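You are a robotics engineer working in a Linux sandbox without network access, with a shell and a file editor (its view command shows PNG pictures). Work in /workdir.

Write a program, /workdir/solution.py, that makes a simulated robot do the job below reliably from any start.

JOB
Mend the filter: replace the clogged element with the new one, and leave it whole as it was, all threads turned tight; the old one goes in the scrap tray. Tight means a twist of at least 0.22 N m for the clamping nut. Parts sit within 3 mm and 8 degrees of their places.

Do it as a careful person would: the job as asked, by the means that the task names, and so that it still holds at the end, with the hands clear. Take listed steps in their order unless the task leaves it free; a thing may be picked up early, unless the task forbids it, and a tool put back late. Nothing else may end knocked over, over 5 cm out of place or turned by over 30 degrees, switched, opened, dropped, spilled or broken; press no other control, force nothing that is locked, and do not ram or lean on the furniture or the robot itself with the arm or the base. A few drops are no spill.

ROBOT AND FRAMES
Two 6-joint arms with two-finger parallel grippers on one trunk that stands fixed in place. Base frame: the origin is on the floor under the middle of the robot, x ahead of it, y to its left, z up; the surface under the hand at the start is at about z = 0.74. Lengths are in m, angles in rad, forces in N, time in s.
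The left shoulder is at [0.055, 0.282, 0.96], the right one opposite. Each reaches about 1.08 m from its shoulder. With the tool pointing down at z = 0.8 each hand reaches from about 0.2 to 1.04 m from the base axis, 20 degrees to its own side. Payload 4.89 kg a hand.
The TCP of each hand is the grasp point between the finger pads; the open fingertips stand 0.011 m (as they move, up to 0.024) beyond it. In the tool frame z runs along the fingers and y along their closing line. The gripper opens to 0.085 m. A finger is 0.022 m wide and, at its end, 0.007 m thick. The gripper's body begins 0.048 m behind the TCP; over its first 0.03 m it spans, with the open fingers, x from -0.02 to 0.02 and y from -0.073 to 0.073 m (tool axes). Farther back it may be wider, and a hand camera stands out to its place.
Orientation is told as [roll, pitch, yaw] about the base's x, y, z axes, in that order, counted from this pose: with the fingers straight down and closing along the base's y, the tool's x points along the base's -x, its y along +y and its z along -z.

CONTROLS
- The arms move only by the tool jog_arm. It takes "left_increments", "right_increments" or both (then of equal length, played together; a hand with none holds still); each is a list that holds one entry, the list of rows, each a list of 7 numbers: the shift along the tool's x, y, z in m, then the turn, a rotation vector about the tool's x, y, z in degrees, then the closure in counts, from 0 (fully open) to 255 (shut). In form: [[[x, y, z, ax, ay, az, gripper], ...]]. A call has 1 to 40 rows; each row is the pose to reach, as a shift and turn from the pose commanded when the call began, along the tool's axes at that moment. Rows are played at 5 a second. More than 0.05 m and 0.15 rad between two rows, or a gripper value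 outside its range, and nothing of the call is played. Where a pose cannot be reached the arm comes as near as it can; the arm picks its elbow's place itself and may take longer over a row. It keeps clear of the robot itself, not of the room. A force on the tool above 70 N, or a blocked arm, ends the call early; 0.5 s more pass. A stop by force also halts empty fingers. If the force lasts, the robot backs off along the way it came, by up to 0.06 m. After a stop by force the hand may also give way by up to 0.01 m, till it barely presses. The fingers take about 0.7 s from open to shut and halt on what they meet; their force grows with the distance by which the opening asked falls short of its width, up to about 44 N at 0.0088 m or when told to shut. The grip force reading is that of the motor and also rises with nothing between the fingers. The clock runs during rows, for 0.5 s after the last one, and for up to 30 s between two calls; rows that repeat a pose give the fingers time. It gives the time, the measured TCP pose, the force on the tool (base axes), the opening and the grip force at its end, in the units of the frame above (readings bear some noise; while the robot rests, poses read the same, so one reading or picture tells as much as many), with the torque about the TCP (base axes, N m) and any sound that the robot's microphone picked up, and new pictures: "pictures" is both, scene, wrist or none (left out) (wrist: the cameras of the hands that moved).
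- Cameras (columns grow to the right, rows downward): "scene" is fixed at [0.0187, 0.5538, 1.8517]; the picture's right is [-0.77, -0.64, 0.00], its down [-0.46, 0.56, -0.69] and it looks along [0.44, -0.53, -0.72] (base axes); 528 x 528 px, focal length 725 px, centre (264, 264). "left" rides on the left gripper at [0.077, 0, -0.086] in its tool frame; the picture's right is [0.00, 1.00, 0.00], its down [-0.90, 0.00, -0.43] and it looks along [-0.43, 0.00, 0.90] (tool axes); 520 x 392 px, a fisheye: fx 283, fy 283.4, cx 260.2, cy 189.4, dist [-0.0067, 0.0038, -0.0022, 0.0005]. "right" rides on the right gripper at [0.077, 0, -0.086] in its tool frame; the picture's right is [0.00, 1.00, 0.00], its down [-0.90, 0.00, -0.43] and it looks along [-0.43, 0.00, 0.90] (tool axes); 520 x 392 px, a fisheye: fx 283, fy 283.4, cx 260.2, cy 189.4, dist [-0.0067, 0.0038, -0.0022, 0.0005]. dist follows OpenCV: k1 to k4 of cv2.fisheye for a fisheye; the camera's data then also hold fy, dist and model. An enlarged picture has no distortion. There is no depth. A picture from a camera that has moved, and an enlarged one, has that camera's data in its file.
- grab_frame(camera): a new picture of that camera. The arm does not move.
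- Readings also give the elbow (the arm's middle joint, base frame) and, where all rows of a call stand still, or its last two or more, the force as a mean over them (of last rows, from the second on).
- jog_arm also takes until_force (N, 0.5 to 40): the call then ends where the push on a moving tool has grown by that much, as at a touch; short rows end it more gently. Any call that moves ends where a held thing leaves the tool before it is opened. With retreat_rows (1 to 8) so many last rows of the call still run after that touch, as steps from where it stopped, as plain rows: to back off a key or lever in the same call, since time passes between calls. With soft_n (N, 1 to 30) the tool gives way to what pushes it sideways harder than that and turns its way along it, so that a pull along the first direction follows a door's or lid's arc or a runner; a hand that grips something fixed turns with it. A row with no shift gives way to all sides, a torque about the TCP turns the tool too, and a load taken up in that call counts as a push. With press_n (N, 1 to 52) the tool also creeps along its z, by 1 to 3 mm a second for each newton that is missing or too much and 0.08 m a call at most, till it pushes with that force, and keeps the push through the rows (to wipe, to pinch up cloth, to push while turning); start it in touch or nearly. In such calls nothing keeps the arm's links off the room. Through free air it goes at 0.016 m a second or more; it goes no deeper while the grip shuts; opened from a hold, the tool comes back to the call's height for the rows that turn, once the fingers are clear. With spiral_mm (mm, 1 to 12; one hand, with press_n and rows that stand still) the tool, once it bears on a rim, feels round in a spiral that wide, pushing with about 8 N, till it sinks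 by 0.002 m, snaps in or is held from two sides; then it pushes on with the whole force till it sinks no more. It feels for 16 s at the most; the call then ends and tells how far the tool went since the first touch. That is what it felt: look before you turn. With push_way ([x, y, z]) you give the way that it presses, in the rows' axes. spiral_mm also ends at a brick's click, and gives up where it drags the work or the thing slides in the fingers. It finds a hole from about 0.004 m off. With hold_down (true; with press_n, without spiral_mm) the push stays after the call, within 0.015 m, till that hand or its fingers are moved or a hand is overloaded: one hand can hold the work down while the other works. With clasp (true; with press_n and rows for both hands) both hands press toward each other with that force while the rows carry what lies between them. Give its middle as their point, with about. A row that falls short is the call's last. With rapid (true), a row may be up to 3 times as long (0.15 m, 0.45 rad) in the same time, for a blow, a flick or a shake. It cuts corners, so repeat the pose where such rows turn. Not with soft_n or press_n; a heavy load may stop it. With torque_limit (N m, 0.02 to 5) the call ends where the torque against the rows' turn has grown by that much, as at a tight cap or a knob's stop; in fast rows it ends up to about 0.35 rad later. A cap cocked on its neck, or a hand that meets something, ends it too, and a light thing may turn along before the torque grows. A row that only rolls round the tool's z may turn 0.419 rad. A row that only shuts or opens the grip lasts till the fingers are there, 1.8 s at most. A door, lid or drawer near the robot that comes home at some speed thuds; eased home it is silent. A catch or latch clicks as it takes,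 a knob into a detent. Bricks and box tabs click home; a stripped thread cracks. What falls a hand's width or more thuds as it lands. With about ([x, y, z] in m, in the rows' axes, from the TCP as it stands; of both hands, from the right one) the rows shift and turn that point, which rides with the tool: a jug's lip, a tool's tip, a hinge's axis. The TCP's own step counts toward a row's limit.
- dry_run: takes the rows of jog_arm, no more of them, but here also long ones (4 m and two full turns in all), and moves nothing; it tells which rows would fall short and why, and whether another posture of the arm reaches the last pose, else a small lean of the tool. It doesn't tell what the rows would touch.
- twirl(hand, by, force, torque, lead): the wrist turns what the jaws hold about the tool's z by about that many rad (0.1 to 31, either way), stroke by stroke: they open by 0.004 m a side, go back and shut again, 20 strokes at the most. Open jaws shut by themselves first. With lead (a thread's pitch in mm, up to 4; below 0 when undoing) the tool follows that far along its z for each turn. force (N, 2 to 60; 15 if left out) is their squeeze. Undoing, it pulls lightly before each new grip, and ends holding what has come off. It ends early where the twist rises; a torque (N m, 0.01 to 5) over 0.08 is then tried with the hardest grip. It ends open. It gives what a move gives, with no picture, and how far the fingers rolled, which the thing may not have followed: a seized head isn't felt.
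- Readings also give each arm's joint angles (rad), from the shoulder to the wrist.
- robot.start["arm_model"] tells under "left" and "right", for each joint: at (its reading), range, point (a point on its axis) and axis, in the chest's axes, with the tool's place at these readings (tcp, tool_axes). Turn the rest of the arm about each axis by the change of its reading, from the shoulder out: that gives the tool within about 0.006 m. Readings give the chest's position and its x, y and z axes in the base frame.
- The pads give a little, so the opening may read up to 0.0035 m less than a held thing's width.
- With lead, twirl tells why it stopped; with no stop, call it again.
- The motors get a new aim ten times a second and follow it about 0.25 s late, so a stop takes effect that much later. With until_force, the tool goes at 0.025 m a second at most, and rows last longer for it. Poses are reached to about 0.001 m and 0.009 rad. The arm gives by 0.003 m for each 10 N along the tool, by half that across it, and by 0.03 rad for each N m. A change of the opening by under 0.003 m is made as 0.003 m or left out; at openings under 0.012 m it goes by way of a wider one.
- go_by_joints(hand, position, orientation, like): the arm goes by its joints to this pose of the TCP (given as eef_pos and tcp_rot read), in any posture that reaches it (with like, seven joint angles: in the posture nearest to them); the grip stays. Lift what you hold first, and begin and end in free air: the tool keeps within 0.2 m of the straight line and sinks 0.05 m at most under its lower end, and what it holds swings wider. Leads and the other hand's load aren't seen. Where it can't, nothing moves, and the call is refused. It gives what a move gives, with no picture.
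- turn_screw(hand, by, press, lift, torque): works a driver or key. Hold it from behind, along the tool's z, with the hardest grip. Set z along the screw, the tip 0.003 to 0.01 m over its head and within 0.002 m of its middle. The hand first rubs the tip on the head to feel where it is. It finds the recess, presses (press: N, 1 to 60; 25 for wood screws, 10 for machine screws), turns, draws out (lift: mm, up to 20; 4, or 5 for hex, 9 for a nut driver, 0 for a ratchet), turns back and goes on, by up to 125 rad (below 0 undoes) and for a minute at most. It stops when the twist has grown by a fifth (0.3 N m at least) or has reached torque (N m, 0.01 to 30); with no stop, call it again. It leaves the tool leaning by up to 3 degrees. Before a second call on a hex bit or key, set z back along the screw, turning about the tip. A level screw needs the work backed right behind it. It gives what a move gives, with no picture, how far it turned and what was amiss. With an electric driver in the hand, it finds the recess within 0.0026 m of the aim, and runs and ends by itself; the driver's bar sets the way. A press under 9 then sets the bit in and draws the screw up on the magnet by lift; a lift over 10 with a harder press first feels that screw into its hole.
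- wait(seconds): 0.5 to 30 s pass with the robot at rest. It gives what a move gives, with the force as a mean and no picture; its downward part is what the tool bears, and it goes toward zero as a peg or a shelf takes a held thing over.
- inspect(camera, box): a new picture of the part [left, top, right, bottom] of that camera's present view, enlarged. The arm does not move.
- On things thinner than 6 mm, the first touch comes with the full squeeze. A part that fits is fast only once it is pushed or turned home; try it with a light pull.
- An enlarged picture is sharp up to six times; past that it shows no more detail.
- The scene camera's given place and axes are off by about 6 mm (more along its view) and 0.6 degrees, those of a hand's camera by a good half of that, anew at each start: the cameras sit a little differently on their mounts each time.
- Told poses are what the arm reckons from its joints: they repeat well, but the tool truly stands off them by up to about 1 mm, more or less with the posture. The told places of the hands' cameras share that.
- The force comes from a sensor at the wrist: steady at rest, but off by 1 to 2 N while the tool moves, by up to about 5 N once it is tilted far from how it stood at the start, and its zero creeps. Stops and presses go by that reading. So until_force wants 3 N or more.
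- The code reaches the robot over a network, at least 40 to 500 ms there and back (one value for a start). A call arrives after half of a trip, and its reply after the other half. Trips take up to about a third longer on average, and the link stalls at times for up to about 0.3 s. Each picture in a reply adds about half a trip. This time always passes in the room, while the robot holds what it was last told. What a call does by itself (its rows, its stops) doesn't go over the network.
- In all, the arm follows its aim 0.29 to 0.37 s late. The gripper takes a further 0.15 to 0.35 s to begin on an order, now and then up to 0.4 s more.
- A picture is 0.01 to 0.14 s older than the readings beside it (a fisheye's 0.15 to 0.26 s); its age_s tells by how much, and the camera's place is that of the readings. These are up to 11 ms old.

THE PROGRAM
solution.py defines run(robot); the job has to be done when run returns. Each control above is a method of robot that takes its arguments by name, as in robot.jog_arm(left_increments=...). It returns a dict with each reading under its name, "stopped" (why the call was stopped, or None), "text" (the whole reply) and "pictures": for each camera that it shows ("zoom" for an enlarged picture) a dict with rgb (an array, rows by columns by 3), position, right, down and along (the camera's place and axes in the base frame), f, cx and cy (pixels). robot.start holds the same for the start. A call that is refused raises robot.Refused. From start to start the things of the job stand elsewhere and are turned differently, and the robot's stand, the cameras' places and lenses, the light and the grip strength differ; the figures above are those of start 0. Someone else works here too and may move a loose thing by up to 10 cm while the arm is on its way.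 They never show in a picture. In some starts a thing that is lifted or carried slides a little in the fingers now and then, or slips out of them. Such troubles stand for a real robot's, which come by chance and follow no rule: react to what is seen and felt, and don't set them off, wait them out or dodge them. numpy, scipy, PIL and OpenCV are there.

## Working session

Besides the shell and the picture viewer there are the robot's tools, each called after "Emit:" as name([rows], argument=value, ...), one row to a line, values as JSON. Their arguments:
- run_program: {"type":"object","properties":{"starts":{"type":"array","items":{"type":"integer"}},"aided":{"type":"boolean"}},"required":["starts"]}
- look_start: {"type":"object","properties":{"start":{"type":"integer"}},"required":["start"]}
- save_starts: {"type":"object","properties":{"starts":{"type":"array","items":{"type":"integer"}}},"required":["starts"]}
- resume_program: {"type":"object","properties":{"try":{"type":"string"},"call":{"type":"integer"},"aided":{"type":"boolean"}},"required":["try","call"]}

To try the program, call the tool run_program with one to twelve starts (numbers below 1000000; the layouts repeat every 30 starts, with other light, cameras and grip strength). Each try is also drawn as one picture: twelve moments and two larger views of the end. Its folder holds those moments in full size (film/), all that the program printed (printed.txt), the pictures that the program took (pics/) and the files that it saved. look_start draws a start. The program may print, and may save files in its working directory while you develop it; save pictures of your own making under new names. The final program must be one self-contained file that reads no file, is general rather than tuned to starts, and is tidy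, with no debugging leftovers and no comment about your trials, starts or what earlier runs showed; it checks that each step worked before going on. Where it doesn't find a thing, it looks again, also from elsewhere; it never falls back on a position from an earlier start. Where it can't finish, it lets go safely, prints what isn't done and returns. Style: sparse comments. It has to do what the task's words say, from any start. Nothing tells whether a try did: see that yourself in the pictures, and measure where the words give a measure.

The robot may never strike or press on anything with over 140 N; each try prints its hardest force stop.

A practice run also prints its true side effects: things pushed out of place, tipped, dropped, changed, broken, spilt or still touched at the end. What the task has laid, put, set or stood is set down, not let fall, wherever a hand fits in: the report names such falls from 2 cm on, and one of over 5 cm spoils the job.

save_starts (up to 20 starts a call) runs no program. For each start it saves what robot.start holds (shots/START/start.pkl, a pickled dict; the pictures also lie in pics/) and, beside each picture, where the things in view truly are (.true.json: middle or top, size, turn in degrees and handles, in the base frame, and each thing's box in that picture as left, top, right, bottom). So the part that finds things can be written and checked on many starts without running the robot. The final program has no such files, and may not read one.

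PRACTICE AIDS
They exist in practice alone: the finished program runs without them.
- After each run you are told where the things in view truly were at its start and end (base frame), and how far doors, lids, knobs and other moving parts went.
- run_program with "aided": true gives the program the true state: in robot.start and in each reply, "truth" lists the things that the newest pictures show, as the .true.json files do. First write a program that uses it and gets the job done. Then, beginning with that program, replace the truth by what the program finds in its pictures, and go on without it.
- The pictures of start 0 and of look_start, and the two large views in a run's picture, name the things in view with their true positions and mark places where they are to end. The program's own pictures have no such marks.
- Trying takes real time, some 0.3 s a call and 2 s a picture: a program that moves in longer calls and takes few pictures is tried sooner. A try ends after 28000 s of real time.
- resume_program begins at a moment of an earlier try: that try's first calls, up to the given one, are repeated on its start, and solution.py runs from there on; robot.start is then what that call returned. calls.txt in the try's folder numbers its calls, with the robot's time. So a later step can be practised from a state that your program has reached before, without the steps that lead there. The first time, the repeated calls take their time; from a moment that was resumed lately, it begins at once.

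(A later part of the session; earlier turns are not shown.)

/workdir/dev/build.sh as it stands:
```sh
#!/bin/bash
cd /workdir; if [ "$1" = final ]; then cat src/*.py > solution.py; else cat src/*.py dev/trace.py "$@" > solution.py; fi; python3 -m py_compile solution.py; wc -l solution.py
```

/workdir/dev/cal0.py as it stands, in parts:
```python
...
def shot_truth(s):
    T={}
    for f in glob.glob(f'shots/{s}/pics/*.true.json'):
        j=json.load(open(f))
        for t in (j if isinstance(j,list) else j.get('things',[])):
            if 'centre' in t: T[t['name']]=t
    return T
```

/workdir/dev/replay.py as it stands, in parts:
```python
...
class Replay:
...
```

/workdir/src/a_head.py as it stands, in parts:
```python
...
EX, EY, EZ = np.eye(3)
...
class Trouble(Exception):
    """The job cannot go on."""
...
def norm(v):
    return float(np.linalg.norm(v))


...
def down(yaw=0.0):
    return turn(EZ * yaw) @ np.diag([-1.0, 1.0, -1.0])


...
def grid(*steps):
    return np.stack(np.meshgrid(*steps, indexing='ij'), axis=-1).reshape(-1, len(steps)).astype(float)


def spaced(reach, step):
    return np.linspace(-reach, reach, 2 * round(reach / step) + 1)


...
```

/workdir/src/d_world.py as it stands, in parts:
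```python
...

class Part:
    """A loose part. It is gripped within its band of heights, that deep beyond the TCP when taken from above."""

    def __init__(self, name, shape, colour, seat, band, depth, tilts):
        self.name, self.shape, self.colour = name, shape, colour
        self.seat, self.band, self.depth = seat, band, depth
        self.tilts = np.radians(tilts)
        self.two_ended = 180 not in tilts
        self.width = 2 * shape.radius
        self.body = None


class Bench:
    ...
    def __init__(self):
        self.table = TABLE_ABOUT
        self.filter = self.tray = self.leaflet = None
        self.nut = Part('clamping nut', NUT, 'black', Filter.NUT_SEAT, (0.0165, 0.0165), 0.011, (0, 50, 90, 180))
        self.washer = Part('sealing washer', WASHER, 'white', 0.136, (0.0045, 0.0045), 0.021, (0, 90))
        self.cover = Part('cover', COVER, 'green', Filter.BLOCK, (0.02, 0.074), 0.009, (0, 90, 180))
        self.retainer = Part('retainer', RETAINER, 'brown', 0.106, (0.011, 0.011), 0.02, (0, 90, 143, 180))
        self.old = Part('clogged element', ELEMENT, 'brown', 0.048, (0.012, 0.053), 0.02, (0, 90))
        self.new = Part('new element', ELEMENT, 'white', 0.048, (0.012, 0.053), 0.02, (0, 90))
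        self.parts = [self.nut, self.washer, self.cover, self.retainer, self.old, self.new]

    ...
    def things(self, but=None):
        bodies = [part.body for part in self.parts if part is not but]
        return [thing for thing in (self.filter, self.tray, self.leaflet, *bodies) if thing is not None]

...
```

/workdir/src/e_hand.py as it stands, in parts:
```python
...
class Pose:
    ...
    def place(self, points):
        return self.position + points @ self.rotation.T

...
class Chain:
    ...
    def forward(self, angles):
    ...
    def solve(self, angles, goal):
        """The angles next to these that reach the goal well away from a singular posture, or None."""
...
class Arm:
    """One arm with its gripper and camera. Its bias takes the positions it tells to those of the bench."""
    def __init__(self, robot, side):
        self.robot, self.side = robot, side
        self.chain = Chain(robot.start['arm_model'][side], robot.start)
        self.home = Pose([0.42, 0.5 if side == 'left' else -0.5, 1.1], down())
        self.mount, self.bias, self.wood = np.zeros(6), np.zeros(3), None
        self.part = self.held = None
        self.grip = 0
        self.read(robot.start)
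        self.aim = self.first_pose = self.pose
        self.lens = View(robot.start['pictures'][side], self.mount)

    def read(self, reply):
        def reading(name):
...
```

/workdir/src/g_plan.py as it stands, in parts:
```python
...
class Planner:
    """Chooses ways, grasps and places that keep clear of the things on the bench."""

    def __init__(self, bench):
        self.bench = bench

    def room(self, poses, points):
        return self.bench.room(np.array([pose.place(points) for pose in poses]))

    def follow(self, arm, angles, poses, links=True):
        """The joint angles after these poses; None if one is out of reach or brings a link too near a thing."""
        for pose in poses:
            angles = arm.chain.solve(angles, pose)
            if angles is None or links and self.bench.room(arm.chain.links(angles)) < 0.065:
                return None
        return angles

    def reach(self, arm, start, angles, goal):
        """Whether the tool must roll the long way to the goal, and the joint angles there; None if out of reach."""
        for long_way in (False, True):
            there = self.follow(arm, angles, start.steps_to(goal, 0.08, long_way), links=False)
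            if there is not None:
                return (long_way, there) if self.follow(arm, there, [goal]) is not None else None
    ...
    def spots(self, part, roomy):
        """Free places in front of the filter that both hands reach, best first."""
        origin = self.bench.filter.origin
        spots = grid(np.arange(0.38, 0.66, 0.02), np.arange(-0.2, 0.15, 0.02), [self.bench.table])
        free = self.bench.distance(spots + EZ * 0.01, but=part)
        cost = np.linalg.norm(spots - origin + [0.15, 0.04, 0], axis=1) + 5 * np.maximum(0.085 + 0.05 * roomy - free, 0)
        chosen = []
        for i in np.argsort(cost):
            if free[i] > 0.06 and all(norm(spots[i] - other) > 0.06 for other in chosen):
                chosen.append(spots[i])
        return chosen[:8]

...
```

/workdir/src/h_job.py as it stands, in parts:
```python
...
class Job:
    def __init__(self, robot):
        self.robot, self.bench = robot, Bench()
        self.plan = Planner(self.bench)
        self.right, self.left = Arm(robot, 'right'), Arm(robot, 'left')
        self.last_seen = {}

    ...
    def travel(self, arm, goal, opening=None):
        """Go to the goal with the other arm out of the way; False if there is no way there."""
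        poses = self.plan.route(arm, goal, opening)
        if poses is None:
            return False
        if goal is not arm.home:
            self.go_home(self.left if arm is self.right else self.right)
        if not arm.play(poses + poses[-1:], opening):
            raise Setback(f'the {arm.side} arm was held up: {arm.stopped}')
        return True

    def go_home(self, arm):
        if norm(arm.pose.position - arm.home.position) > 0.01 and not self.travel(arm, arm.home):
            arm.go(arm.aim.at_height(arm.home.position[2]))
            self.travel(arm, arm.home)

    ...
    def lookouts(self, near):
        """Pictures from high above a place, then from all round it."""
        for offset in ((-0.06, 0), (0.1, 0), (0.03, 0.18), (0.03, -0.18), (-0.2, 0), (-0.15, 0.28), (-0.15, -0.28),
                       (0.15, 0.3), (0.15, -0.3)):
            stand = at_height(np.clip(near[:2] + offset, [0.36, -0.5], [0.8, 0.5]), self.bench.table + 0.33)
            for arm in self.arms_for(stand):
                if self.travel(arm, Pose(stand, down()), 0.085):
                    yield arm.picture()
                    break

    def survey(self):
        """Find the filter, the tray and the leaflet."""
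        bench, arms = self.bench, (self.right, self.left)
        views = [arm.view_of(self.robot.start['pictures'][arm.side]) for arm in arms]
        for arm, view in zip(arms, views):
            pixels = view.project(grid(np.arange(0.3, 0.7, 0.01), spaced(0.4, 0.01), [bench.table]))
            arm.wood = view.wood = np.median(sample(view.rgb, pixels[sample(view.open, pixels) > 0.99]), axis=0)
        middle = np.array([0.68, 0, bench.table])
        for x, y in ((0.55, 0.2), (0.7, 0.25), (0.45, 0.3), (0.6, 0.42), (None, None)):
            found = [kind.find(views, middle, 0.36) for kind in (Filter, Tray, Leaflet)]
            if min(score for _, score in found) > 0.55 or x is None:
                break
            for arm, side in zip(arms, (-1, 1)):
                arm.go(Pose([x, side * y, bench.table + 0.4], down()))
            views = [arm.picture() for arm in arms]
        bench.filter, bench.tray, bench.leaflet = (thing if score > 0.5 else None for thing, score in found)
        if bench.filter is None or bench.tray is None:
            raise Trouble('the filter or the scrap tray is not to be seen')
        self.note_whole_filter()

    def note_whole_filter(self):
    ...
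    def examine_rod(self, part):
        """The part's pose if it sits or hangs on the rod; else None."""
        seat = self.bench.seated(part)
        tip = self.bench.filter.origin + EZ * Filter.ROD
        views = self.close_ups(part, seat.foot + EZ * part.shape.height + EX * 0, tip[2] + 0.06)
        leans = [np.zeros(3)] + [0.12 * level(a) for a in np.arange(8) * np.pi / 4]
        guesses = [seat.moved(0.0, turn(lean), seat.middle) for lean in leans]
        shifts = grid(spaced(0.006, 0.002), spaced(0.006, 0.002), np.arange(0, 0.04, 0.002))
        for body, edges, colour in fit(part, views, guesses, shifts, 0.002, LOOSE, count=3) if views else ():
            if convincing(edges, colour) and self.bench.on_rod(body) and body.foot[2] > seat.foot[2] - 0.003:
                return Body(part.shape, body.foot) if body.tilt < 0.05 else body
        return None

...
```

```bash
cd /workdir && cat dev/t8.py dev/cal0.py dev/show.py dev/mont.py dev/replay.py; cat runs/018_start1/log.txt; ls runs/018_start1; cat shots/1/pics/*scene.true.json | head -c 5000
```

```text
exec(open('dev/cal0.py').read())
ims=[]
xs,ys=np.arange(1.3,0,-.005),np.arange(1.2,-.9,-.005); P=grid(xs,ys,[.74])
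for s in range(30):
    S=pickle.load(open(f'shots/{s}/start.pkl','rb')); acc=0;w=0;wood=0;seen=0
    for h in ('right','left'):
        v=View(S['pictures'][h],np.zeros(6)); v.block(np.array(S[h+'_eef_pos'])+hand_points(.085)@down(S[h+'_tcp_rot'][2]).T,.006)
        px=v.project(grid(np.arange(.3,.7,.01),spaced(.4,.01),[.74])); px=px[sample(v.open,px)>.99]
        v.wood=np.median(sample(v.rgb,px),0)
        px=v.project(P); o=sample(v.open,px); acc=acc+sample(v.rgb,px)*o[:,None]*(150/v.wood.mean()); w=w+o; wood=wood+sample(v.colour('wood'),px); seen=seen+o
    im=(acc/np.maximum(w,1e-3)[:,None]).reshape(len(xs),len(ys),3).clip(0,255)
    W=(wood.reshape(len(xs),-1)>.5)
    col=W[(xs>.45)&(xs<.8)].mean(0); row=W[:,(ys>-.6)&(ys<-.1)].mean(1)
    print(s,'y',ys[col>.3][[0,-1]].round(3),'x',xs[row>.15][[0,-1]].round(3), np.round(S['chest position'],3), S['right_eef_pos'], S['left_eef_pos'])
    if s<9: ims.append(im)
sheet(ims,3,600)
import sys,glob,json,time; sys.path.insert(0,'dev')
from show import *
for f in sorted(glob.glob('src/*.py')): exec(compile(open(f).read(),f,'exec'))
np.set_printoptions(suppress=True,linewidth=170,precision=4)
def overlay(view, pts, col=(255,255,0), k=2, im=None):
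    if im is None: im=cv2.resize(view.rgb.astype(np.uint8),None,fx=k,fy=k,interpolation=cv2.INTER_CUBIC)
    for u in view.project(pts):
        if np.abs(u).max()<5000: cv2.circle(im,tuple(int(x) for x in ((u+.5)*k-.5)*16),14,col,-1,cv2.LINE_AA,4)
    return im
def loadpic(path):
    p=json.load(open(path.replace('.png','.json'))); p={k:np.array(v) if isinstance(v,list) else v for k,v in p.items()}
    p['rgb']=np.array(Image.open(path).convert('RGB')); return p
def shot_truth(s):
    T={}
    for f in glob.glob(f'shots/{s}/pics/*.true.json'):
        j=json.load(open(f))
        for t in (j if isinstance(j,list) else j.get('things',[])):
            if 'centre' in t: T[t['name']]=t
    return T
import pickle,sys,numpy as np
from PIL import Image, ImageDraw
def sheet(imgs,cols=4,size=400,out='dev/m.png',labels=None):
    rows=(len(imgs)+cols-1)//cols
    hs=max(int(size*a.shape[0]/max(a.shape[:2])) for a in imgs)
    im=Image.new('RGB',(size*min(cols,len(imgs)),hs*rows))
    for i,a in enumerate(imgs):
        a=Image.fromarray(np.asarray(a,np.uint8)).convert('RGB'); k=size/max(a.size)
        if k!=1: a=a.resize((int(a.width*k),int(a.height*k)),Image.LANCZOS)
        if labels: ImageDraw.Draw(a).text((4,4),str(labels[i]),fill=(255,255,0))
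        im.paste(a,((i%cols)*size,(i//cols)*hs))
    im.save(out)
def load(d): return pickle.load(open(f'runs/{d}/data.pkl','rb'))
import sys,glob
from PIL import Image, ImageDraw
def mont(files,out='dev/m.png',cols=3,size=520):
    rows=(len(files)+cols-1)//cols
    im=Image.new('RGB',(size*min(cols,len(files)),size*rows))
    for i,p in enumerate(files):
        a=Image.open(p).convert('RGB'); k=size/max(a.size); a=a.resize((int(a.width*k),int(a.height*k)),Image.LANCZOS)
        ImageDraw.Draw(a).text((4,4),'/'.join(p.split('/')[-3::2]),fill=(255,255,0))
        im.paste(a,((i%cols)*size,(i//cols)*size))
    im.save(out)
if __name__=='__main__':
    mont(sys.argv[3:],cols=int(sys.argv[1]),size=int(sys.argv[2]))
"""replay a recorded run offline with the current source: python3 dev/replay.py RUN [extra files]"""
exec(open('dev/cal0.py').read()); exec(compile(open('dev/trace.py').read(),'dev/trace.py','exec'))
def records(run):
    out=[]
    with open(f'runs/{run}/rec.pkl','rb') as f:
        while True:
            try: out.append(pickle.load(f))
            except EOFError: return out
def decode(r):
    return {**r,'pictures':{k:{**p,'rgb':cv2.imdecode(p['rgb'],1)} for k,p in r['pictures'].items()}}
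class Diverged(BaseException): pass
class Replay:
    class Refused(Exception): pass
    def __init__(s,run): s.rec=records(run); s.start=decode(s.rec[0][2]); s.i=0
    def __getattr__(s,name):
        def call(**kw):
            s.i+=1
            if s.i>=len(s.rec) or s.rec[s.i][0]!=name: raise Diverged(f'{s.i} {name}')
            return decode(s.rec[s.i][2])
        return call
if __name__=='__main__':
    _REC=None
    for f in sys.argv[2:]: exec(compile(open(f).read(),f,'exec'))
    try: run(Replay(sys.argv[1]))
    except Diverged as e: print('diverged at',e)
     > survey [0.5942 0.0414 0.74  ] 0.02 [ 0.6227 -0.2056  0.74  ] 0.00 [0.68   0.1127 0.74  ] 0.15 [4.9s]
   1 7.6 jog_ r n=12 g=0  p [0.4385, -0.4726, 1.0996] rot [0.007, -0.005, 0.007] F [0.0, -0.2, 0.3] T [0.01, 0.01, 0.01] w 0.085 stopped in row 11 (right hand): the arm was blocked; the commanded pose is now the measured one ['the right forearm leant on something, up to 31 N', 'stops so far: 1']
   2 9.6 jog_ r n=4 g=0  p [0.4335, -0.4671, 1.0997] rot [0.0, -0.002, 0.01] F [0.2, -0.2, 0.3] T [0.01, 0.02, 0.0] w 0.085 stopped in row 3 (right hand): the arm was blocked (forearm on something outside); the commanded pose is now t ['the right forearm leant on something, up to 68 N', 'hardest press of base, trunk or arm so far: 66 N', 'stops so far: 2']
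Traceback (most recent call last):
  File "solution.py", line 1464, in run
    try: _G.get('_main', _run)(_Robot(robot))
         ~~~~~~~~~~~~~~~~~~~~~^^^^^^^^^^^^^^^
  File "solution.py", line 1394, in run
    job.let_go()
    ~~~~~~~~~~^^
  File "solution.py", line 1373, in let_go
    self.go_home(arm)
    ~~~~~~~~~~~~^^^^^
  File "solution.py", line 951, in go_home
    if norm(arm.pose.position - arm.home.position) > 0.01 and not self.travel(arm, arm.home):
                                                                  ~~~~~~~~~~~^^^^^^^^^^^^^^^
  File "solution.py", line 947, in travel
    raise Setback(f'the {arm.side} arm was held up: {arm.stopped}')
<run_path>.Setback: the right arm was held up: stopped in row 3 (right hand): the arm was blocked (forearm on something outside); the commanded pose is now the measured one

calls.txt
film
film.png
log.txt
pics
printed.txt
rec.pkl
solution.py
{"time_s": 0.0, "things": [{"name": "new element", "centre": [0.523, 0.095, 0.772], "size": [0.032, 0.032, 0.064], "yaw": 150.0, "tilt": 0, "foot_top_z": [0.74, 0.804], "box": [195, 284, 214, 311]}, {"name": "filter cover", "centre": [0.595, 0.04, 0.829], "size": [0.052, 0.052, 0.094], "yaw": -90.0, "tilt": 0, "foot_top_z": [0.782, 0.876], "box": [207, 228, 237, 268]}, {"name": "sealing washer", "centre": [0.595, 0.04, 0.88], "size": [0.023, 0.023, 0.009], "yaw": -90.0, "tilt": 0, "foot_top_z": [0.876, 0.885]}, {"name": "clamping nut", "centre": [0.595, 0.04, 0.897], "size": [0.038, 0.038, 0.025], "yaw": -90.0, "tilt": 0, "foot_top_z": [0.885, 0.91], "box": [209, 218, 232, 241]}, {"name": "scrap tray", "top": [0.625, -0.2, 0.744], "size": [0.134, 0.104], "yaw": -90.0}, {"name": "leaflet", "centre": [0.779, 0.124, 0.873], "size": [0.42, 0.193, 0.265], "yaw": -83.0, "tilt": 0, "foot_top_z":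 [0.74, 1.005], "box": [20, 60, 275, 268]}, {"name": "scrap tray", "centre": [0.625, -0.2, 0.757], "size": [0.14, 0.11, 0.035], "yaw": -90.0, "tilt": 0, "foot_top_z": [0.74, 0.775], "box": [296, 184, 378, 253]}]}
```

View /workdir/start0/pics/000_scene.png

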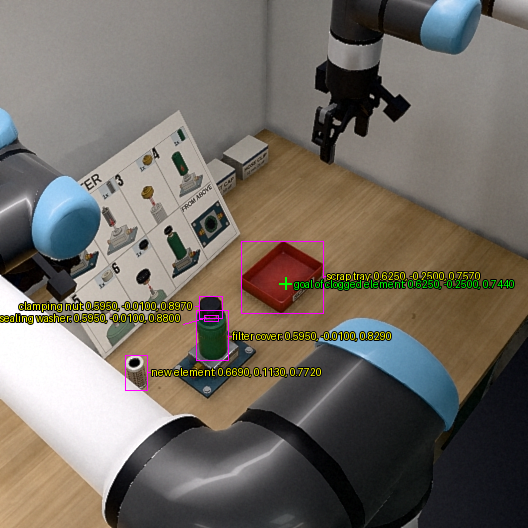

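```bash
cd /workdir && python3 dev/t8.py > /tmp/t8.txt; python3 - <<'E'
exec(open('dev/cal0.py').read())
L=open('/tmp/t8.txt').read().split('\n')
for s in range(30):
    T=shot_truth(s)
    print(L[s][:42], '|', T['filter cover']['centre'][:2], T['new element']['centre'][:2], T['leaflet']['centre'][:2], T['leaflet']['yaw'], L[s][42:])
E
```

```text
Traceback (most recent call last):
  File "<stdin>", line 5, in <module>
KeyError: 'leaflet'
```

```bash
cd /workdir && python3 - <<'E'
exec(open('dev/cal0.py').read())
L=open('/tmp/t8.txt').read().split('\n')
for s in range(30):
    T=shot_truth(s)
    g=lambda k: T.get(k,{}).get('centre',[0,0])[:2]
    print(L[s][:42], '|', g('filter cover'), g('new element'), g('leaflet'), T.get('leaflet',{}).get('yaw'), L[s][42:])
E
```

```text
0 y [ 0.88  -0.635] x [0.925 0.28 ] [0.    | [0.595, -0.01] [0.669, 0.113] [0, 0] None 0.   0.96] [0.5057, -0.2421, 1.1594] [0.6427, 0.264, 1.1124]
1 y [ 0.825 -0.59 ] x [0.99  0.345] [-0.   | [0.595, 0.04] [0.523, 0.095] [0.779, 0.124] -83.0  -0.    0.96] [0.6372, -0.2257, 1.0952] [0.616, 0.2046, 1.1052]
2 y [ 0.91 -0.59] x [1.045 0.25 ] [-0.     | [0.645, 0.04] [0.677, 0.203] [0, 0] None 0.    0.96] [0.6265, -0.2932, 1.1116] [0.527, 0.1888, 1.1873]
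3 y [ 0.825 -0.585] x [1.08 0.3 ] [-0.   - | [0.695, 0.04] [0.631, 0.174] [0, 0] None 0.    0.96] [0.536, -0.1642, 1.1728] [0.5285, 0.1866, 1.1085]
4 y [ 0.89  -0.585] x [0.995 0.295] [-0.   | [0.595, 0.04] [0.653, 0.169] [0.831, 0.039] -87.0   0.    0.96] [0.5344, -0.1699, 1.1476] [0.5894, 0.2673, 1.0965]
5 y [ 0.855 -0.63 ] x [1.025 0.315] [ 0.   | [0.645, -0.01] [0.608, 0.128] [0, 0] None  -0.    0.96] [0.5358, -0.2906, 1.1032] [0.6086, 0.2396, 1.1245]
6 y [ 1.05  -0.575] x [1.055 0.305] [-0.   | [0.695, 0.04] [0.774, 0.294] [0, 0] None  -0.    0.96] [0.5381, -0.1561, 1.1236] [0.5442, 0.3339, 1.1885]
7 y [ 0.925 -0.645] x [0.99 0.25] [-0.     | [0.645, -0.01] [0.558, 0.29] [0, 0] None 0.    0.96] [0.5079, -0.2369, 1.1847] [0.526, 0.1933, 1.1573]
8 y [ 0.96  -0.595] x [1.05  0.245] [-0.   | [0.645, 0.04] [0.664, 0.296] [0, 0] None   0.    0.96] [0.46, -0.1163, 1.1843] [0.5035, 0.2457, 1.1304]
9 y [ 0.89  -0.685] x [0.99 0.24] [0.   0. | [0.595, -0.06] [0.492, 0.047] [0, 0] None    0.96] [0.5169, -0.3319, 1.109] [0.5326, 0.1748, 1.1457]
10 y [ 0.895 -0.585] x [1.02  0.285] [0.   | [0.645, 0.04] [0.755, 0.26] [0.881, -0.021] -90.0  0.   0.96] [0.6306, -0.2576, 1.1121] [0.5664, 0.2516, 1.1291]
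11 y [ 0.9   -0.585] x [1.03  0.295] [ 0.  | [0.695, 0.04] [0.616, 0.172] [0, 0] None   -0.    0.96] [0.5156, -0.2203, 1.1774] [0.5123, 0.2275, 1.1412]
12 y [ 0.905 -0.58 ] x [1.045 0.3  ] [-0.  | [0.695, 0.04] [0.731, 0.151] [0, 0] None    0.    0.96] [0.5209, -0.2065, 1.1311] [0.5033, 0.2468, 1.1282]
13 y [ 0.905 -0.58 ] x [0.99 0.26] [-0.    | [0.595, 0.04] [0.507, 0.002] [0, 0] None -0.    0.96] [0.5679, -0.2528, 1.0929] [0.5612, 0.2003, 1.1563]
14 y [ 0.845 -0.585] x [0.995 0.305] [-0.  | [0.595, 0.04] [0.674, 0.154] [0.86, 0.075] -91.0    0.    0.96] [0.5325, -0.1751, 1.0903] [0.6067, 0.2305, 1.0977]
15 y [ 1.025 -0.585] x [0.94 0.22] [0.   0 | [0.595, 0.04] [0.664, 0.144] [0, 0] None .   0.96] [0.5227, -0.2026, 1.1784] [0.5268, 0.2856, 1.1695]
16 y [ 0.845 -0.645] x [1.035 0.24 ] [-0.  | [0.645, -0.01] [0.569, 0.187] [0, 0] None    0.    0.96] [0.4981, -0.258, 1.1806] [0.533, 0.1739, 1.1471]
17 y [ 0.905 -0.595] x [0.995 0.235] [-0.  | [0.595, 0.04] [0.633, 0.239] [0.842, 0.152] -81.0   -0.    0.96] [0.5316, -0.1776, 1.1341] [0.5166, 0.2175, 1.1143]
18 y [ 1.05 -0.58] x [0.945 0.195] [ 0.    | [0.595, 0.04] [0.713, 0.243] [0, 0] None -0.    0.96] [0.516, -0.219, 1.141] [0.5058, 0.3124, 1.186]
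19 y [ 0.93  -0.585] x [0.995 0.225] [-0.  | [0.595, 0.04] [0.557, 0.197] [0, 0] None    0.    0.96] [0.5066, -0.2398, 1.1693] [0.5214, 0.2055, 1.1509]
20 y [ 0.905 -0.59 ] x [0.995 0.3  ] [ 0.  | [0.595, 0.04] [0.674, 0.13] [0.817, 0.131] -93.0   -0.    0.96] [0.5574, -0.2106, 1.1208] [0.565, 0.2678, 1.0986]
21 y [ 1.01 -0.59] x [1.035 0.295] [ 0.    | [0.695, 0.04] [0.646, 0.16] [0, 0] None -0.    0.96] [0.599, -0.2213, 1.0886] [0.5134, 0.2244, 1.1944]
22 y [ 0.995 -0.59 ] x [1.005 0.295] [-0.  | [0.695, 0.04] [0.53, 0.11] [0, 0] None    0.    0.96] [0.533, -0.173, 1.0958] [0.5098, 0.2329, 1.1735]
23 y [ 0.865 -0.625] x [1.06  0.355] [-0.  | [0.745, -0.01] [0.853, 0.172] [0, 0] None   -0.    0.96] [0.5513, -0.2909, 1.1178] [0.5778, 0.197, 1.1541]
24 y [ 0.885 -0.595] x [1.   0.24] [-0.    | [0.595, 0.04] [0.654, 0.193] [0.824, 0.032] -89.0 -0.    0.96] [0.5379, -0.1571, 1.1166] [0.5251, 0.1964, 1.1272]
25 y [ 0.985 -0.58 ] x [1.04 0.25] [-0.    | [0.645, 0.04] [0.548, -0.001] [0, 0] None -0.    0.96] [0.6151, -0.2014, 1.1183] [0.5214, 0.2065, 1.1942]
26 y [ 0.955 -0.585] x [0.995 0.32 ] [0.   | [0.595, 0.04] [0.555, 0.249] [0, 0] None  0.   0.96] [0.5786, -0.2137, 1.1587] [0.5839, 0.3396, 1.0902]
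27 y [ 0.905 -0.695] x [1.    0.235] [-0.  | [0.595, -0.06] [0.551, 0.203] [0, 0] None   -0.    0.96] [0.5024, -0.2489, 1.1228] [0.5216, 0.2059, 1.1339]
28 y [ 0.98  -0.585] x [0.985 0.205] [ 0.  | [0.595, 0.04] [0.642, 0.204] [0.851, 0.015] -90.0   -0.    0.96] [0.5894, -0.1614, 1.1232] [0.505, 0.2432, 1.1518]
29 y [ 0.955 -0.595] x [0.95  0.215] [-0.  | [0.595, 0.04] [0.655, 0.182] [0.828, -0.011] -82.0    0.    0.96] [0.6369, -0.22, 1.1003] [0.5097, 0.2334, 1.1502]
```

```bash
cd /workdir && python3 - <<'E'
import re
def sub(f,a,b):
    s=open(f).read(); assert s.count(a)==1,(f,a,s.count(a)); open(f,'w').write(s.replace(a,b))
sub('src/d_world.py','''class Part:
''','''class Corner:
    """The walls behind the bench and to its right. The filter is bolted to the bench, so it tells where they are."""

    def __init__(self, filter_):
        self.back, self.right = filter_.origin[:2] + [0.39, -0.63]

    def distance(self, points):
        return np.minimum(self.back - points[..., 0], points[..., 1] - self.right)


class Part:
''')
sub('src/d_world.py','self.filter = self.tray = self.leaflet = None','self.filter = self.tray = self.leaflet = self.corner = None')
sub('src/d_world.py','(self.filter, self.tray, self.leaflet, *bodies)','(self.filter, self.tray, self.leaflet, self.corner, *bodies)')
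sub('src/e_hand.py','''        self.home = Pose([0.42, 0.5 if side == 'left' else -0.5, 1.1], down())
''','''        self.home = Pose([0.42, 0.42 if side == 'left' else -0.32, 1.12], down())
''')
sub('src/e_hand.py','''        self.aim = self.first_pose = self.pose
''','''        self.aim = self.first_pose = self.pose
        self.at_home = np.vstack([self.chain.links(self.chain.solve(self.angles, self.home)),
                                  self.home.place(grid([0, 0.06], [0], [-0.03, -0.1]))])
''')
sub('src/g_plan.py','''    def __init__(self, bench):
        self.bench = bench
''','''    def __init__(self, bench, arms):
        self.bench = bench
        self.other = dict(zip(arms, arms[::-1]))
''')
sub('src/g_plan.py','''            angles = arm.chain.solve(angles, pose)
            if angles is None or links and self.bench.room(arm.chain.links(angles)) < 0.065:
                return None
        return angles
''','''            angles = arm.chain.solve(angles, pose)
            if angles is None or links and not self.links_clear(arm, angles):
                return None
        return angles

    def links_clear(self, arm, angles):
        links = arm.chain.links(angles)
        apart = np.linalg.norm(links[:, None] - self.other[arm].at_home, axis=-1).min()
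        return self.bench.room(links) > 0.065 and apart > 0.16
''')
sub('src/g_plan.py','''        spots = grid(np.arange(0.38, 0.66, 0.02), np.arange(-0.2, 0.15, 0.02), [self.bench.table])
''','''        spots = origin + grid(np.arange(-0.27, 0.01, 0.02), spaced(0.2, 0.02), [0])
''')
sub('src/h_job.py','''        self.plan = Planner(self.bench)
        self.right, self.left = Arm(robot, 'right'), Arm(robot, 'left')
''','''        self.arms = self.right, self.left = Arm(robot, 'right'), Arm(robot, 'left')
        self.plan = Planner(self.bench, self.arms)
''')
sub('src/h_job.py','self.go_home(self.left if arm is self.right else self.right)','self.go_home(self.plan.other[arm])')
sub('src/h_job.py','[0.36, -0.5], [0.8, 0.5]','[0.36, -0.34], [0.85, 0.45]')
sub('src/h_job.py','((0.55, 0.2), (0.7, 0.25), (0.45, 0.3), (0.6, 0.42), (None, None))','((0.55, 0.18), (0.7, 0.22), (0.45, 0.25), (0.6, 0.32), (None, None))')
sub('src/h_job.py','''            raise Trouble('the filter or the scrap tray is not to be seen')
''','''            raise Trouble('the filter or the scrap tray is not to be seen')
        bench.corner = Corner(bench.filter)
''')
sub('src/h_job.py',' + EX * 0,',',')
E
python3 - <<'E'
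exec(open('dev/replay.py').read().replace("__name__=='__main__'","0"))
R=Replay('018_start1'); a=Arm(R,'right'); l=Arm(R,'left')
for i in (1,2):
    a.read(R.rec[i][2]); print(a.pose.position, a.chain.links(a.angles)[:,1].min(), a.chain.forward(a.angles)[0])
print(a.at_home[::3], l.at_home[::3])
E
dev/build.sh
```

```text
[ 0.4385 -0.4726  1.0996] -0.5376058747028818 [[ 0.06   -0.4201  0.96  ]
 [ 0.1265 -0.2991  0.96  ]
 [-0.0549 -0.3489  1.363 ]
 [ 0.2881 -0.5376  1.3418]
 [ 0.3493 -0.4264  1.3418]
 [ 0.4377 -0.4739  1.2421]]
[ 0.4335 -0.4671  1.0997] -0.5318042441511859 [[ 0.06   -0.4201  0.96  ]
 [ 0.1248 -0.2982  0.96  ]
 [-0.0608 -0.3479  1.3611]
 [ 0.2849 -0.5318  1.3418]
 [ 0.3445 -0.4197  1.3418]
 [ 0.4332 -0.4666  1.2422]]
[[-0.082  -0.3995  1.3601]
 [ 0.1522 -0.4219  1.3613]
 [ 0.3083 -0.4368  1.362 ]
 [ 0.3155 -0.361   1.362 ]
 [ 0.3204 -0.3105  1.362 ]
 [ 0.3801 -0.3162  1.3638]
 [ 0.4199 -0.32    1.365 ]
 [ 0.4199 -0.32    1.332 ]
 [ 0.42   -0.32    1.15  ]
 [ 0.36   -0.32    1.22  ]] [[-0.0841  0.3542  1.3545]
 [ 0.134   0.4421  1.3588]
 [ 0.2794  0.5008  1.3618]
 [ 0.3079  0.4301  1.3618]
 [ 0.3269  0.383   1.3618]
 [ 0.3825  0.4055  1.3636]
 [ 0.4196  0.4205  1.3648]
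 [ 0.4196  0.4205  1.3318]
 [ 0.42    0.42    1.15  ]
 [ 0.36    0.42    1.22  ]]
1485 solution.py
```

```bash
cd /workdir && sed -i 's/\[0.39, -0.63\]/[0.38, -0.61]/' src/d_world.py && dev/build.sh
```

```text
1485 solution.py
```

Emit:
run_program(starts=[1], aided=true)

```text
start 1: the program ran to its end; ended at 791 s after 256 calls; force stops 0; side effects: none; picture: runs/019_start1/film.png
truly, at the start (base frame, m): new element middle [0.523, 0.095, 0.772], turned 150.0 degrees; filter cover middle [0.595, 0.04, 0.829], turned -90.0 degrees; sealing washer middle [0.595, 0.04, 0.88], turned -90.0 degrees; clamping nut middle [0.595, 0.04, 0.897], turned -90.0 degrees; scrap tray top [0.625, -0.2, 0.744], turned -90.0 degrees; leaflet middle [0.779, 0.124, 0.873], turned -83.0 degrees; scrap tray middle [0.625, -0.2, 0.757], turned -90.0 degrees
truly, at the end (base frame, m): new element middle [0.595, 0.04, 0.82], turned 150.0 degrees; filter cover middle [0.595, 0.04, 0.829], turned -88.0 degrees; sealing washer middle [0.594, 0.04, 0.88], turned -84.0 degrees; clamping nut middle [0.595, 0.04, 0.897], turned 75.0 degrees; clogged element middle [0.628, -0.203, 0.776], turned -88.0 degrees; scrap tray top [0.625, -0.2, 0.744], turned -90.0 degrees; round coil middle [0.555, 0.629, 0.758], turned -90.0 degrees; scrap tray middle [0.625, -0.2, 0.757], turned -90.0 degrees
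Not done: the clamping nut does not come tight.
```

```bash
cd /workdir && cat > dev/lg.sh <<'E'
#!/bin/bash
# compact log: lg.sh RUN from to
sed -n "${2:-1},${3:-\$}p" runs/$1/log.txt | sed -e 's/ rot \[\([^]]*\)\]/ r[\1]/; s/, / /g; s/  */ /g; s/stopped in row/ST/; s/the force on the tool changed.*/force/' | cut -c1-${4:-230}
E
chmod +x dev/lg.sh; wc -l runs/019_start1/log.txt; grep -v '^ *[0-9]' runs/019_start1/log.txt | sed 's/  */ /g' | cut -c1-260
```

```text
341 runs/019_start1/log.txt
 > survey [0.5942 0.0414 0.74 ] 0.02 [ 0.6227 -0.2056 0.74 ] 0.00 [0.68 0.1127 0.74 ] 0.15 [5.4s]
 > calibrate mount [-1.4 0.4 -0.6] [ 0.12 -0.11 -0.07] o [0.5952 0.04 0.74 ] score 0.75 [1.3s]
 > gauge left [0.5952 0.04 0.7399] [1.6s]
 > calibrate mount [1.9 2.9 2.2] [-0.01 -0. -0.01] o [0.5944 0.0397 0.7399] score 0.78 [0.9s]
 > gauge right [0.5944 0.0397 0.7394] [1.2s]
=== find new element None
 < examine [0.5232 0.09 0.7559]
 > fit new element mid=[0.5229 0.0948 0.7719] ax=[-0.001 0.003 1. ] e=0.67 c=1.00 | mid=[0.5229 0.0948 0.7719] ax=[-0.001 0.003 1. ] e=0.67 c=1.00 TRUE [0.523, 0.095, 0.772] tilt 0 yaw 150.0 [6.3s]
 > find new element mid=[0.5229 0.0948 0.7719] ax=[-0.001 0.003 1. ] [6.8s]
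=== bring clamping nut park
 > grasp right p=[0.5952 0.04 0.9124] z=[-0. 0. -1.] x=[-1. 0. 0.] open=0.061 [0.2s]
 > fit clamping nut mid=[0.5949 0.0404 0.8977] ax=[ 0.01 -0. 1. ] e=0.53 c=0.87 TRUE [0.595, 0.04, 0.897] tilt 0 yaw -90.0 [0.1s]
 > is_bare [0.4452 0. 0.7399] True [0.0s]
 < held mid=[-0. 0. 0.015] ax=[-0.01 -0. -1. ]
 > fit clamping nut mid=[ 0.4416 -0.0008 0.7841] ax=[0.042 0.004 0.999] e=0.39 c=0.39 | mid=[ 0.4416 -0.0008 0.7841] ax=[0.041 0.004 0.999] e=0.39 c=0.39 TRUE [0.444, -0.001, 0.781] tilt 0 yaw 95.0 [0.2s]
 > see_held clamping nut tool: mid=[ 0.001 -0.0003 0.0158] ax=[-0.011 -0.007 -1. ] world: mid=[ 0.4444 -0.001 0.7814] ax=[ 0.001 -0.009 1. ] TRUE [0.444, -0.001, 0.781] tilt 0 yaw 95.0 [0.2s]
 > fit clamping nut mid=[0.4459 0.0001 0.7524] ax=[ 0.002 -0.001 1. ] e=0.51 c=0.66 TRUE [0.446, 0.0, 0.752] tilt 0 yaw 98.0 [0.1s]
=== bring sealing washer park
 > grasp right p=[0.5952 0.04 0.9014] z=[-0. 0. -1.] x=[-1. 0. 0.] open=0.045 [0.2s]
 > fit sealing washer mid=[0.5952 0.0399 0.8804] ax=[-0.004 -0. 1. ] e=0.67 c=0.89 TRUE [0.595, 0.04, 0.88] tilt 0 yaw -90.0 [0.1s]
 > is_bare [0.3452 0.02 0.7399] True [0.0s]
 < held mid=[-0. 0. 0.021] ax=[ 0.004 -0. -1. ]
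 > fit sealing washer mid=[0.3458 0.0194 0.7725] ax=[-0.022 -0.002 1. ] e=0.60 c=0.15 | mid=[0.3458 0.0194 0.7726] ax=[-0.02 -0.002 1. ] e=0.59 c=0.15 TRUE [0.345, 0.019, 0.774] tilt 0 yaw -85.0 [0.1s]
 > see_held sealing washer tool: mid=[-0.0013 -0.0001 0.0223] ax=[ 0.023 0.001 -1. ] world: mid=[0.3458 0.0194 0.7725] ax=[-0.02 -0.002 1. ] TRUE [0.345, 0.019, 0.774] tilt 0 yaw -85.0 [0.2s]
 > fit sealing washer mid=[0.344 0.0186 0.7439] ax=[-0.004 -0.001 1. ] e=0.78 c=0.95 TRUE [0.344, 0.019, 0.744] tilt 0 yaw -84.0 [0.1s]
=== bring cover park
 > grasp right p=[0.5952 0.04 0.8649] z=[-0. 0. -1.] x=[-1. 0. 0.] open=0.075 [0.2s]
 > fit cover mid=[0.5951 0.04 0.8286] ax=[ 0. -0. 1.] e=0.81 c=0.97 TRUE [0.595, 0.04, 0.829] tilt 0 yaw -90.0 [0.1s]
 > is_bare [ 0.4252 -0.1 0.7399] True [0.0s]
 < held mid=[-0. 0. 0.036] ax=[-0. -0. -1.]
 > fit cover mid=[ 0.426 -0.1001 0.8166] ax=[-0.002 -0. 1. ] e=0.82 c=1.00 | mid=[ 0.426 -0.1001 0.8166] ax=[-0.002 -0. 1. ] e=0.82 c=1.00 TRUE [0.425, -0.1, 0.817] tilt 0 yaw -87.0 [0.2s]
 > see_held cover tool: mid=[-0.0004 -0.0003 0.036 ] ax=[ 0. 0.004 -1. ] world: mid=[ 0.426 -0.1001 0.8166] ax=[-0.002 -0. 1. ] TRUE [0.425, -0.1, 0.817] tilt 0 yaw -87.0 [0.3s]
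 > fit cover mid=[ 0.4252 -0.0995 0.7869] ax=[ 0.002 -0. 1. ] e=0.74 c=1.00 TRUE [0.425, -0.1, 0.787] tilt 0 yaw -88.0 [0.1s]
=== bring retainer park
 > grasp right p=[0.5952 0.04 0.8769] z=[-0. 0. -1.] x=[-1. 0. 0.] open=0.054 [0.2s]
 > fit retainer mid=[0.5954 0.04 0.8562] ax=[-0.005 0.002 1. ] e=0.73 c=0.90 TRUE [0.595, 0.04, 0.857] tilt 0 yaw -90.0 [0.1s]
 > is_bare [0.4052 0.1 0.7399] True [0.0s]
 < held mid=[-0. 0. 0.02] ax=[ 0.005 0.002 -1. ]
 > fit retainer mid=[0.405 0.0997 0.7807] ax=[-0.006 -0.001 1. ] e=0.76 c=1.00 | mid=[0.4049 0.0997 0.781 ] ax=[0.043 0.001 0.999] e=0.67 c=1.00 TRUE [0.404, 0.1, 0.781] tilt 0 yaw -87.0 [0.2s]
 > see_held retainer tool: mid=[-0.0001 -0.0001 0.0203] ax=[ 0.008 0.001 -1. ] world: mid=[0.405 0.0997 0.7807] ax=[-0.005 -0.001 1. ] TRUE [0.404, 0.1, 0.781] tilt 0 yaw -87.0 [0.3s]
 > fit retainer mid=[0.4049 0.1002 0.7506] ax=[-0.007 -0. 1. ] e=0.87 c=1.00 TRUE [0.405, 0.1, 0.751] tilt 0 yaw -86.0 [0.1s]
=== bring clogged element scrap
 > grasp right p=[0.5952 0.04 0.8609] z=[-0. 0. -1.] x=[-1. 0. 0.] open=0.054 [0.2s]
 > fit clogged element mid=[0.5952 0.0402 0.8199] ax=[-0.004 -0.001 1. ] e=0.67 c=0.94 TRUE [0.595, 0.04, 0.82] tilt 0 yaw -90.0 [0.1s]
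 > find_tray [ 0.6274 -0.2037 0.7399] 0.00 [0.625, -0.2, 0.757] [0.3s]
 < held mid=[-0. 0. 0.041] ax=[ 0.004 -0.001 -1. ]
 > fit clogged element mid=[ 0.6284 -0.2032 0.8054] ax=[ 0.002 -0.006 1. ] e=0.66 c=0.94 | mid=[ 0.6284 -0.2032 0.8053] ax=[ 0.003 -0.006 1. ] e=0.66 c=0.94 TRUE [0.628, -0.203, 0.805] tilt 0 yaw -94.0 [0.3s]
 > see_held clogged element tool: mid=[ 0.0004 -0.0003 0.041 ] ax=[ 0.002 -0.003 -1. ] world: mid=[ 0.6284 -0.2032 0.8053] ax=[ 0.003 -0.006 1. ] TRUE [0.628, -0.203, 0.805] tilt 0 yaw -94.0 [0.4s]
 > fit clogged element mid=[ 0.6285 -0.2031 0.7763] ax=[-0.004 0. 1. ] e=0.73 c=0.98 TRUE [0.628, -0.203, 0.776] tilt 0 yaw -88.0 [0.1s]
 > find_tray [ 0.6274 -0.2023 0.7399] 0.00 [0.625, -0.2, 0.757] [0.4s]
=== bring new element put_on
 > grasp right p=[0.5229 0.0949 0.8129] z=[ 0. -0. -1.] x=[-1. 0. -0.] open=0.054 [0.3s]
 > fit new element mid=[0.5226 0.0945 0.7724] ax=[-0.004 -0. 1. ] e=0.65 c=1.00 TRUE [0.523, 0.095, 0.772] tilt 0 yaw 150.0 [0.1s]
 < held mid=[-0. 0. 0.041] ax=[ 0.003 -0.003 -1. ]
 > fit new element mid=[0.5943 0.0392 0.9576] ax=[-0.003 -0.002 1. ] e=0.58 c=0.27 | mid=[0.5954 0.0394 0.956 ] ax=[0.02 0. 1. ] e=0.54 c=0.26 TRUE [0.594, 0.039, 0.958] tilt 0 yaw 150.0 [0.3s]
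 > see_held new element tool: mid=[-0.0001 -0.0003 0.0416] ax=[ 0.001 -0.004 -1. ] world: mid=[0.5943 0.0392 0.9576] ax=[-0.003 -0.002 1. ] TRUE [0.594, 0.039, 0.958] tilt 0 yaw 150.0 [0.3s]
 > fit new element mid=[0.5949 0.0406 0.8204] ax=[-0.003 0.001 1. ] e=0.63 c=0.87 TRUE [0.595, 0.04, 0.82] tilt 0 yaw 150.0 [0.1s]
=== bring retainer put_on
 > grasp right p=[0.4048 0.1002 0.7706] z=[ 0.01 0. -1. ] x=[-1. 0. -0.01] open=0.054 [0.3s]
 > fit retainer mid=[0.4051 0.1 0.7508] ax=[-0.01 0.001 1. ] e=0.88 c=1.00 TRUE [0.405, 0.1, 0.751] tilt 0 yaw -86.0 [0.1s]
 < held mid=[-0. 0. 0.02] ax=[ 0.003 0.001 -1. ]
 > fit retainer mid=[0.5956 0.0401 0.9361] ax=[-0.003 -0.004 1. ] e=0.69 c=1.00 | mid=[0.5956 0.0401 0.9362] ax=[-0.002 -0.004 1. ] e=0.69 c=1.00 TRUE [0.595, 0.04, 0.937] tilt 1 yaw -86.0 [0.2s]
 > see_held retainer tool: mid=[-0.0002 -0.0001 0.0203] ax=[-0.001 -0.006 -1. ] world: mid=[0.5954 0.0401 0.9365] ax=[-0.001 -0.004 1. ] TRUE [0.595, 0.04, 0.937] tilt 1 yaw -86.0 [0.3s]
 > fit retainer mid=[0.5957 0.04 0.8565] ax=[-0.005 0.002 1. ] e=0.76 c=0.91 TRUE [0.595, 0.04, 0.857] tilt 0 yaw -86.0 [0.1s]
=== bring cover put_on
 > grasp right p=[ 0.4252 -0.0996 0.8229] z=[-0. 0. -1.] x=[-1. 0. 0.] open=0.075 [0.2s]
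 > fit cover mid=[ 0.4251 -0.0999 0.7872] ax=[ 0.001 -0. 1. ] e=0.75 c=1.00 TRUE [0.425, -0.1, 0.787] tilt 0 yaw -88.0 [0.1s]
 < held mid=[-0. 0. 0.036] ax=[ 0. 0. -1.]
 > fit cover mid=[0.5952 0.039 0.9726] ax=[0. 0. 1.] e=0.75 c=1.00 | mid=[0.5952 0.039 0.9726] ax=[0. 0. 1.] e=0.75 c=1.00 TRUE [0.595, 0.039, 0.973] tilt 0 yaw -88.0 [0.3s]
 > see_held cover tool: mid=[-0.0005 -0.0004 0.036 ] ax=[ 0.002 0. -1. ] world: mid=[0.5952 0.039 0.9726] ax=[0. 0. 1.] TRUE [0.595, 0.039, 0.973] tilt 0 yaw -88.0 [0.4s]
 > fit cover mid=[0.5958 0.0402 0.8287] ax=[0. 0. 1.] e=0.81 c=0.96 TRUE [0.595, 0.04, 0.829] tilt 0 yaw -88.0 [0.1s]
=== bring sealing washer put_on
 > grasp right p=[0.3439 0.0186 0.7653] z=[ 0. 0. -1.] x=[-1. 0. -0.] open=0.045 [0.2s]
 > fit sealing washer mid=[0.344 0.0187 0.7441] ax=[-0.008 -0. 1. ] e=0.78 c=0.90 TRUE [0.344, 0.019, 0.744] tilt 0 yaw -84.0 [0.1s]
 < held mid=[0. 0. 0.0214] ax=[ 0.004 0. -1. ]
 > fit sealing washer mid=[0.5977 0.0392 0.9271] ax=[ 0.008 -0.006 1. ] e=0.47 c=0.22 | mid=[0.5978 0.0392 0.927 ] ax=[ 0.008 -0.007 1. ] e=0.47 c=0.22 TRUE [0.595, 0.039, 0.931] tilt 0 yaw -84.0 [0.1s]
 > see_held sealing washer tool: mid=[-0.0011 -0.0003 0.0223] ax=[ 0.025 0.002 -1. ] world: mid=[0.5959 0.039 0.9289] ax=[-0.027 0.002 1. ] TRUE [0.595, 0.039, 0.931] tilt 0 yaw -84.0 [0.2s]
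 > fit sealing washer mid=[0.5945 0.0399 0.8805] ax=[-0.004 0. 1. ] e=0.67 c=0.86 TRUE [0.594, 0.04, 0.88] tilt 0 yaw -84.0 [0.1s]
=== bring clamping nut put_on
 > grasp right p=[0.4459 0.0001 0.7674] z=[-0. 0. -1.] x=[-1. 0. 0.] open=0.061 [0.2s]
 > fit clamping nut mid=[ 0.4461 -0.0001 0.7526] ax=[-0.002 -0.001 1. ] e=0.50 c=0.62 TRUE [0.446, 0.0, 0.752] tilt 0 yaw 98.0 [0.1s]
 < held mid=[0. 0. 0.015] ax=[ 0.004 0. -1. ]
 > fit clamping nut mid=[0.5946 0.0402 0.9376] ax=[-0.004 0.004 1. ] e=0.45 c=0.56 | mid=[0.594 0.0405 0.9385] ax=[-0.343 -0.004 0.939] e=0.27 c=0.47 TRUE [0.594, 0.04, 0.938] tilt 0 yaw 98.0 [0.2s]
 > see_held clamping nut tool: mid=[ 0.0005 -0.0002 0.0157] ax=[ 0.001 0.007 -1. ] world: mid=[0.5946 0.0402 0.9377] ax=[-0.002 0.004 1. ] TRUE [0.594, 0.04, 0.938] tilt 0 yaw 98.0 [0.2s]
 > fit clamping nut mid=[0.5951 0.04 0.8975] ax=[-0. -0. 1.] e=0.45 c=0.90 TRUE [0.595, 0.04, 0.897] tilt 0 yaw 75.0 [0.1s]
```

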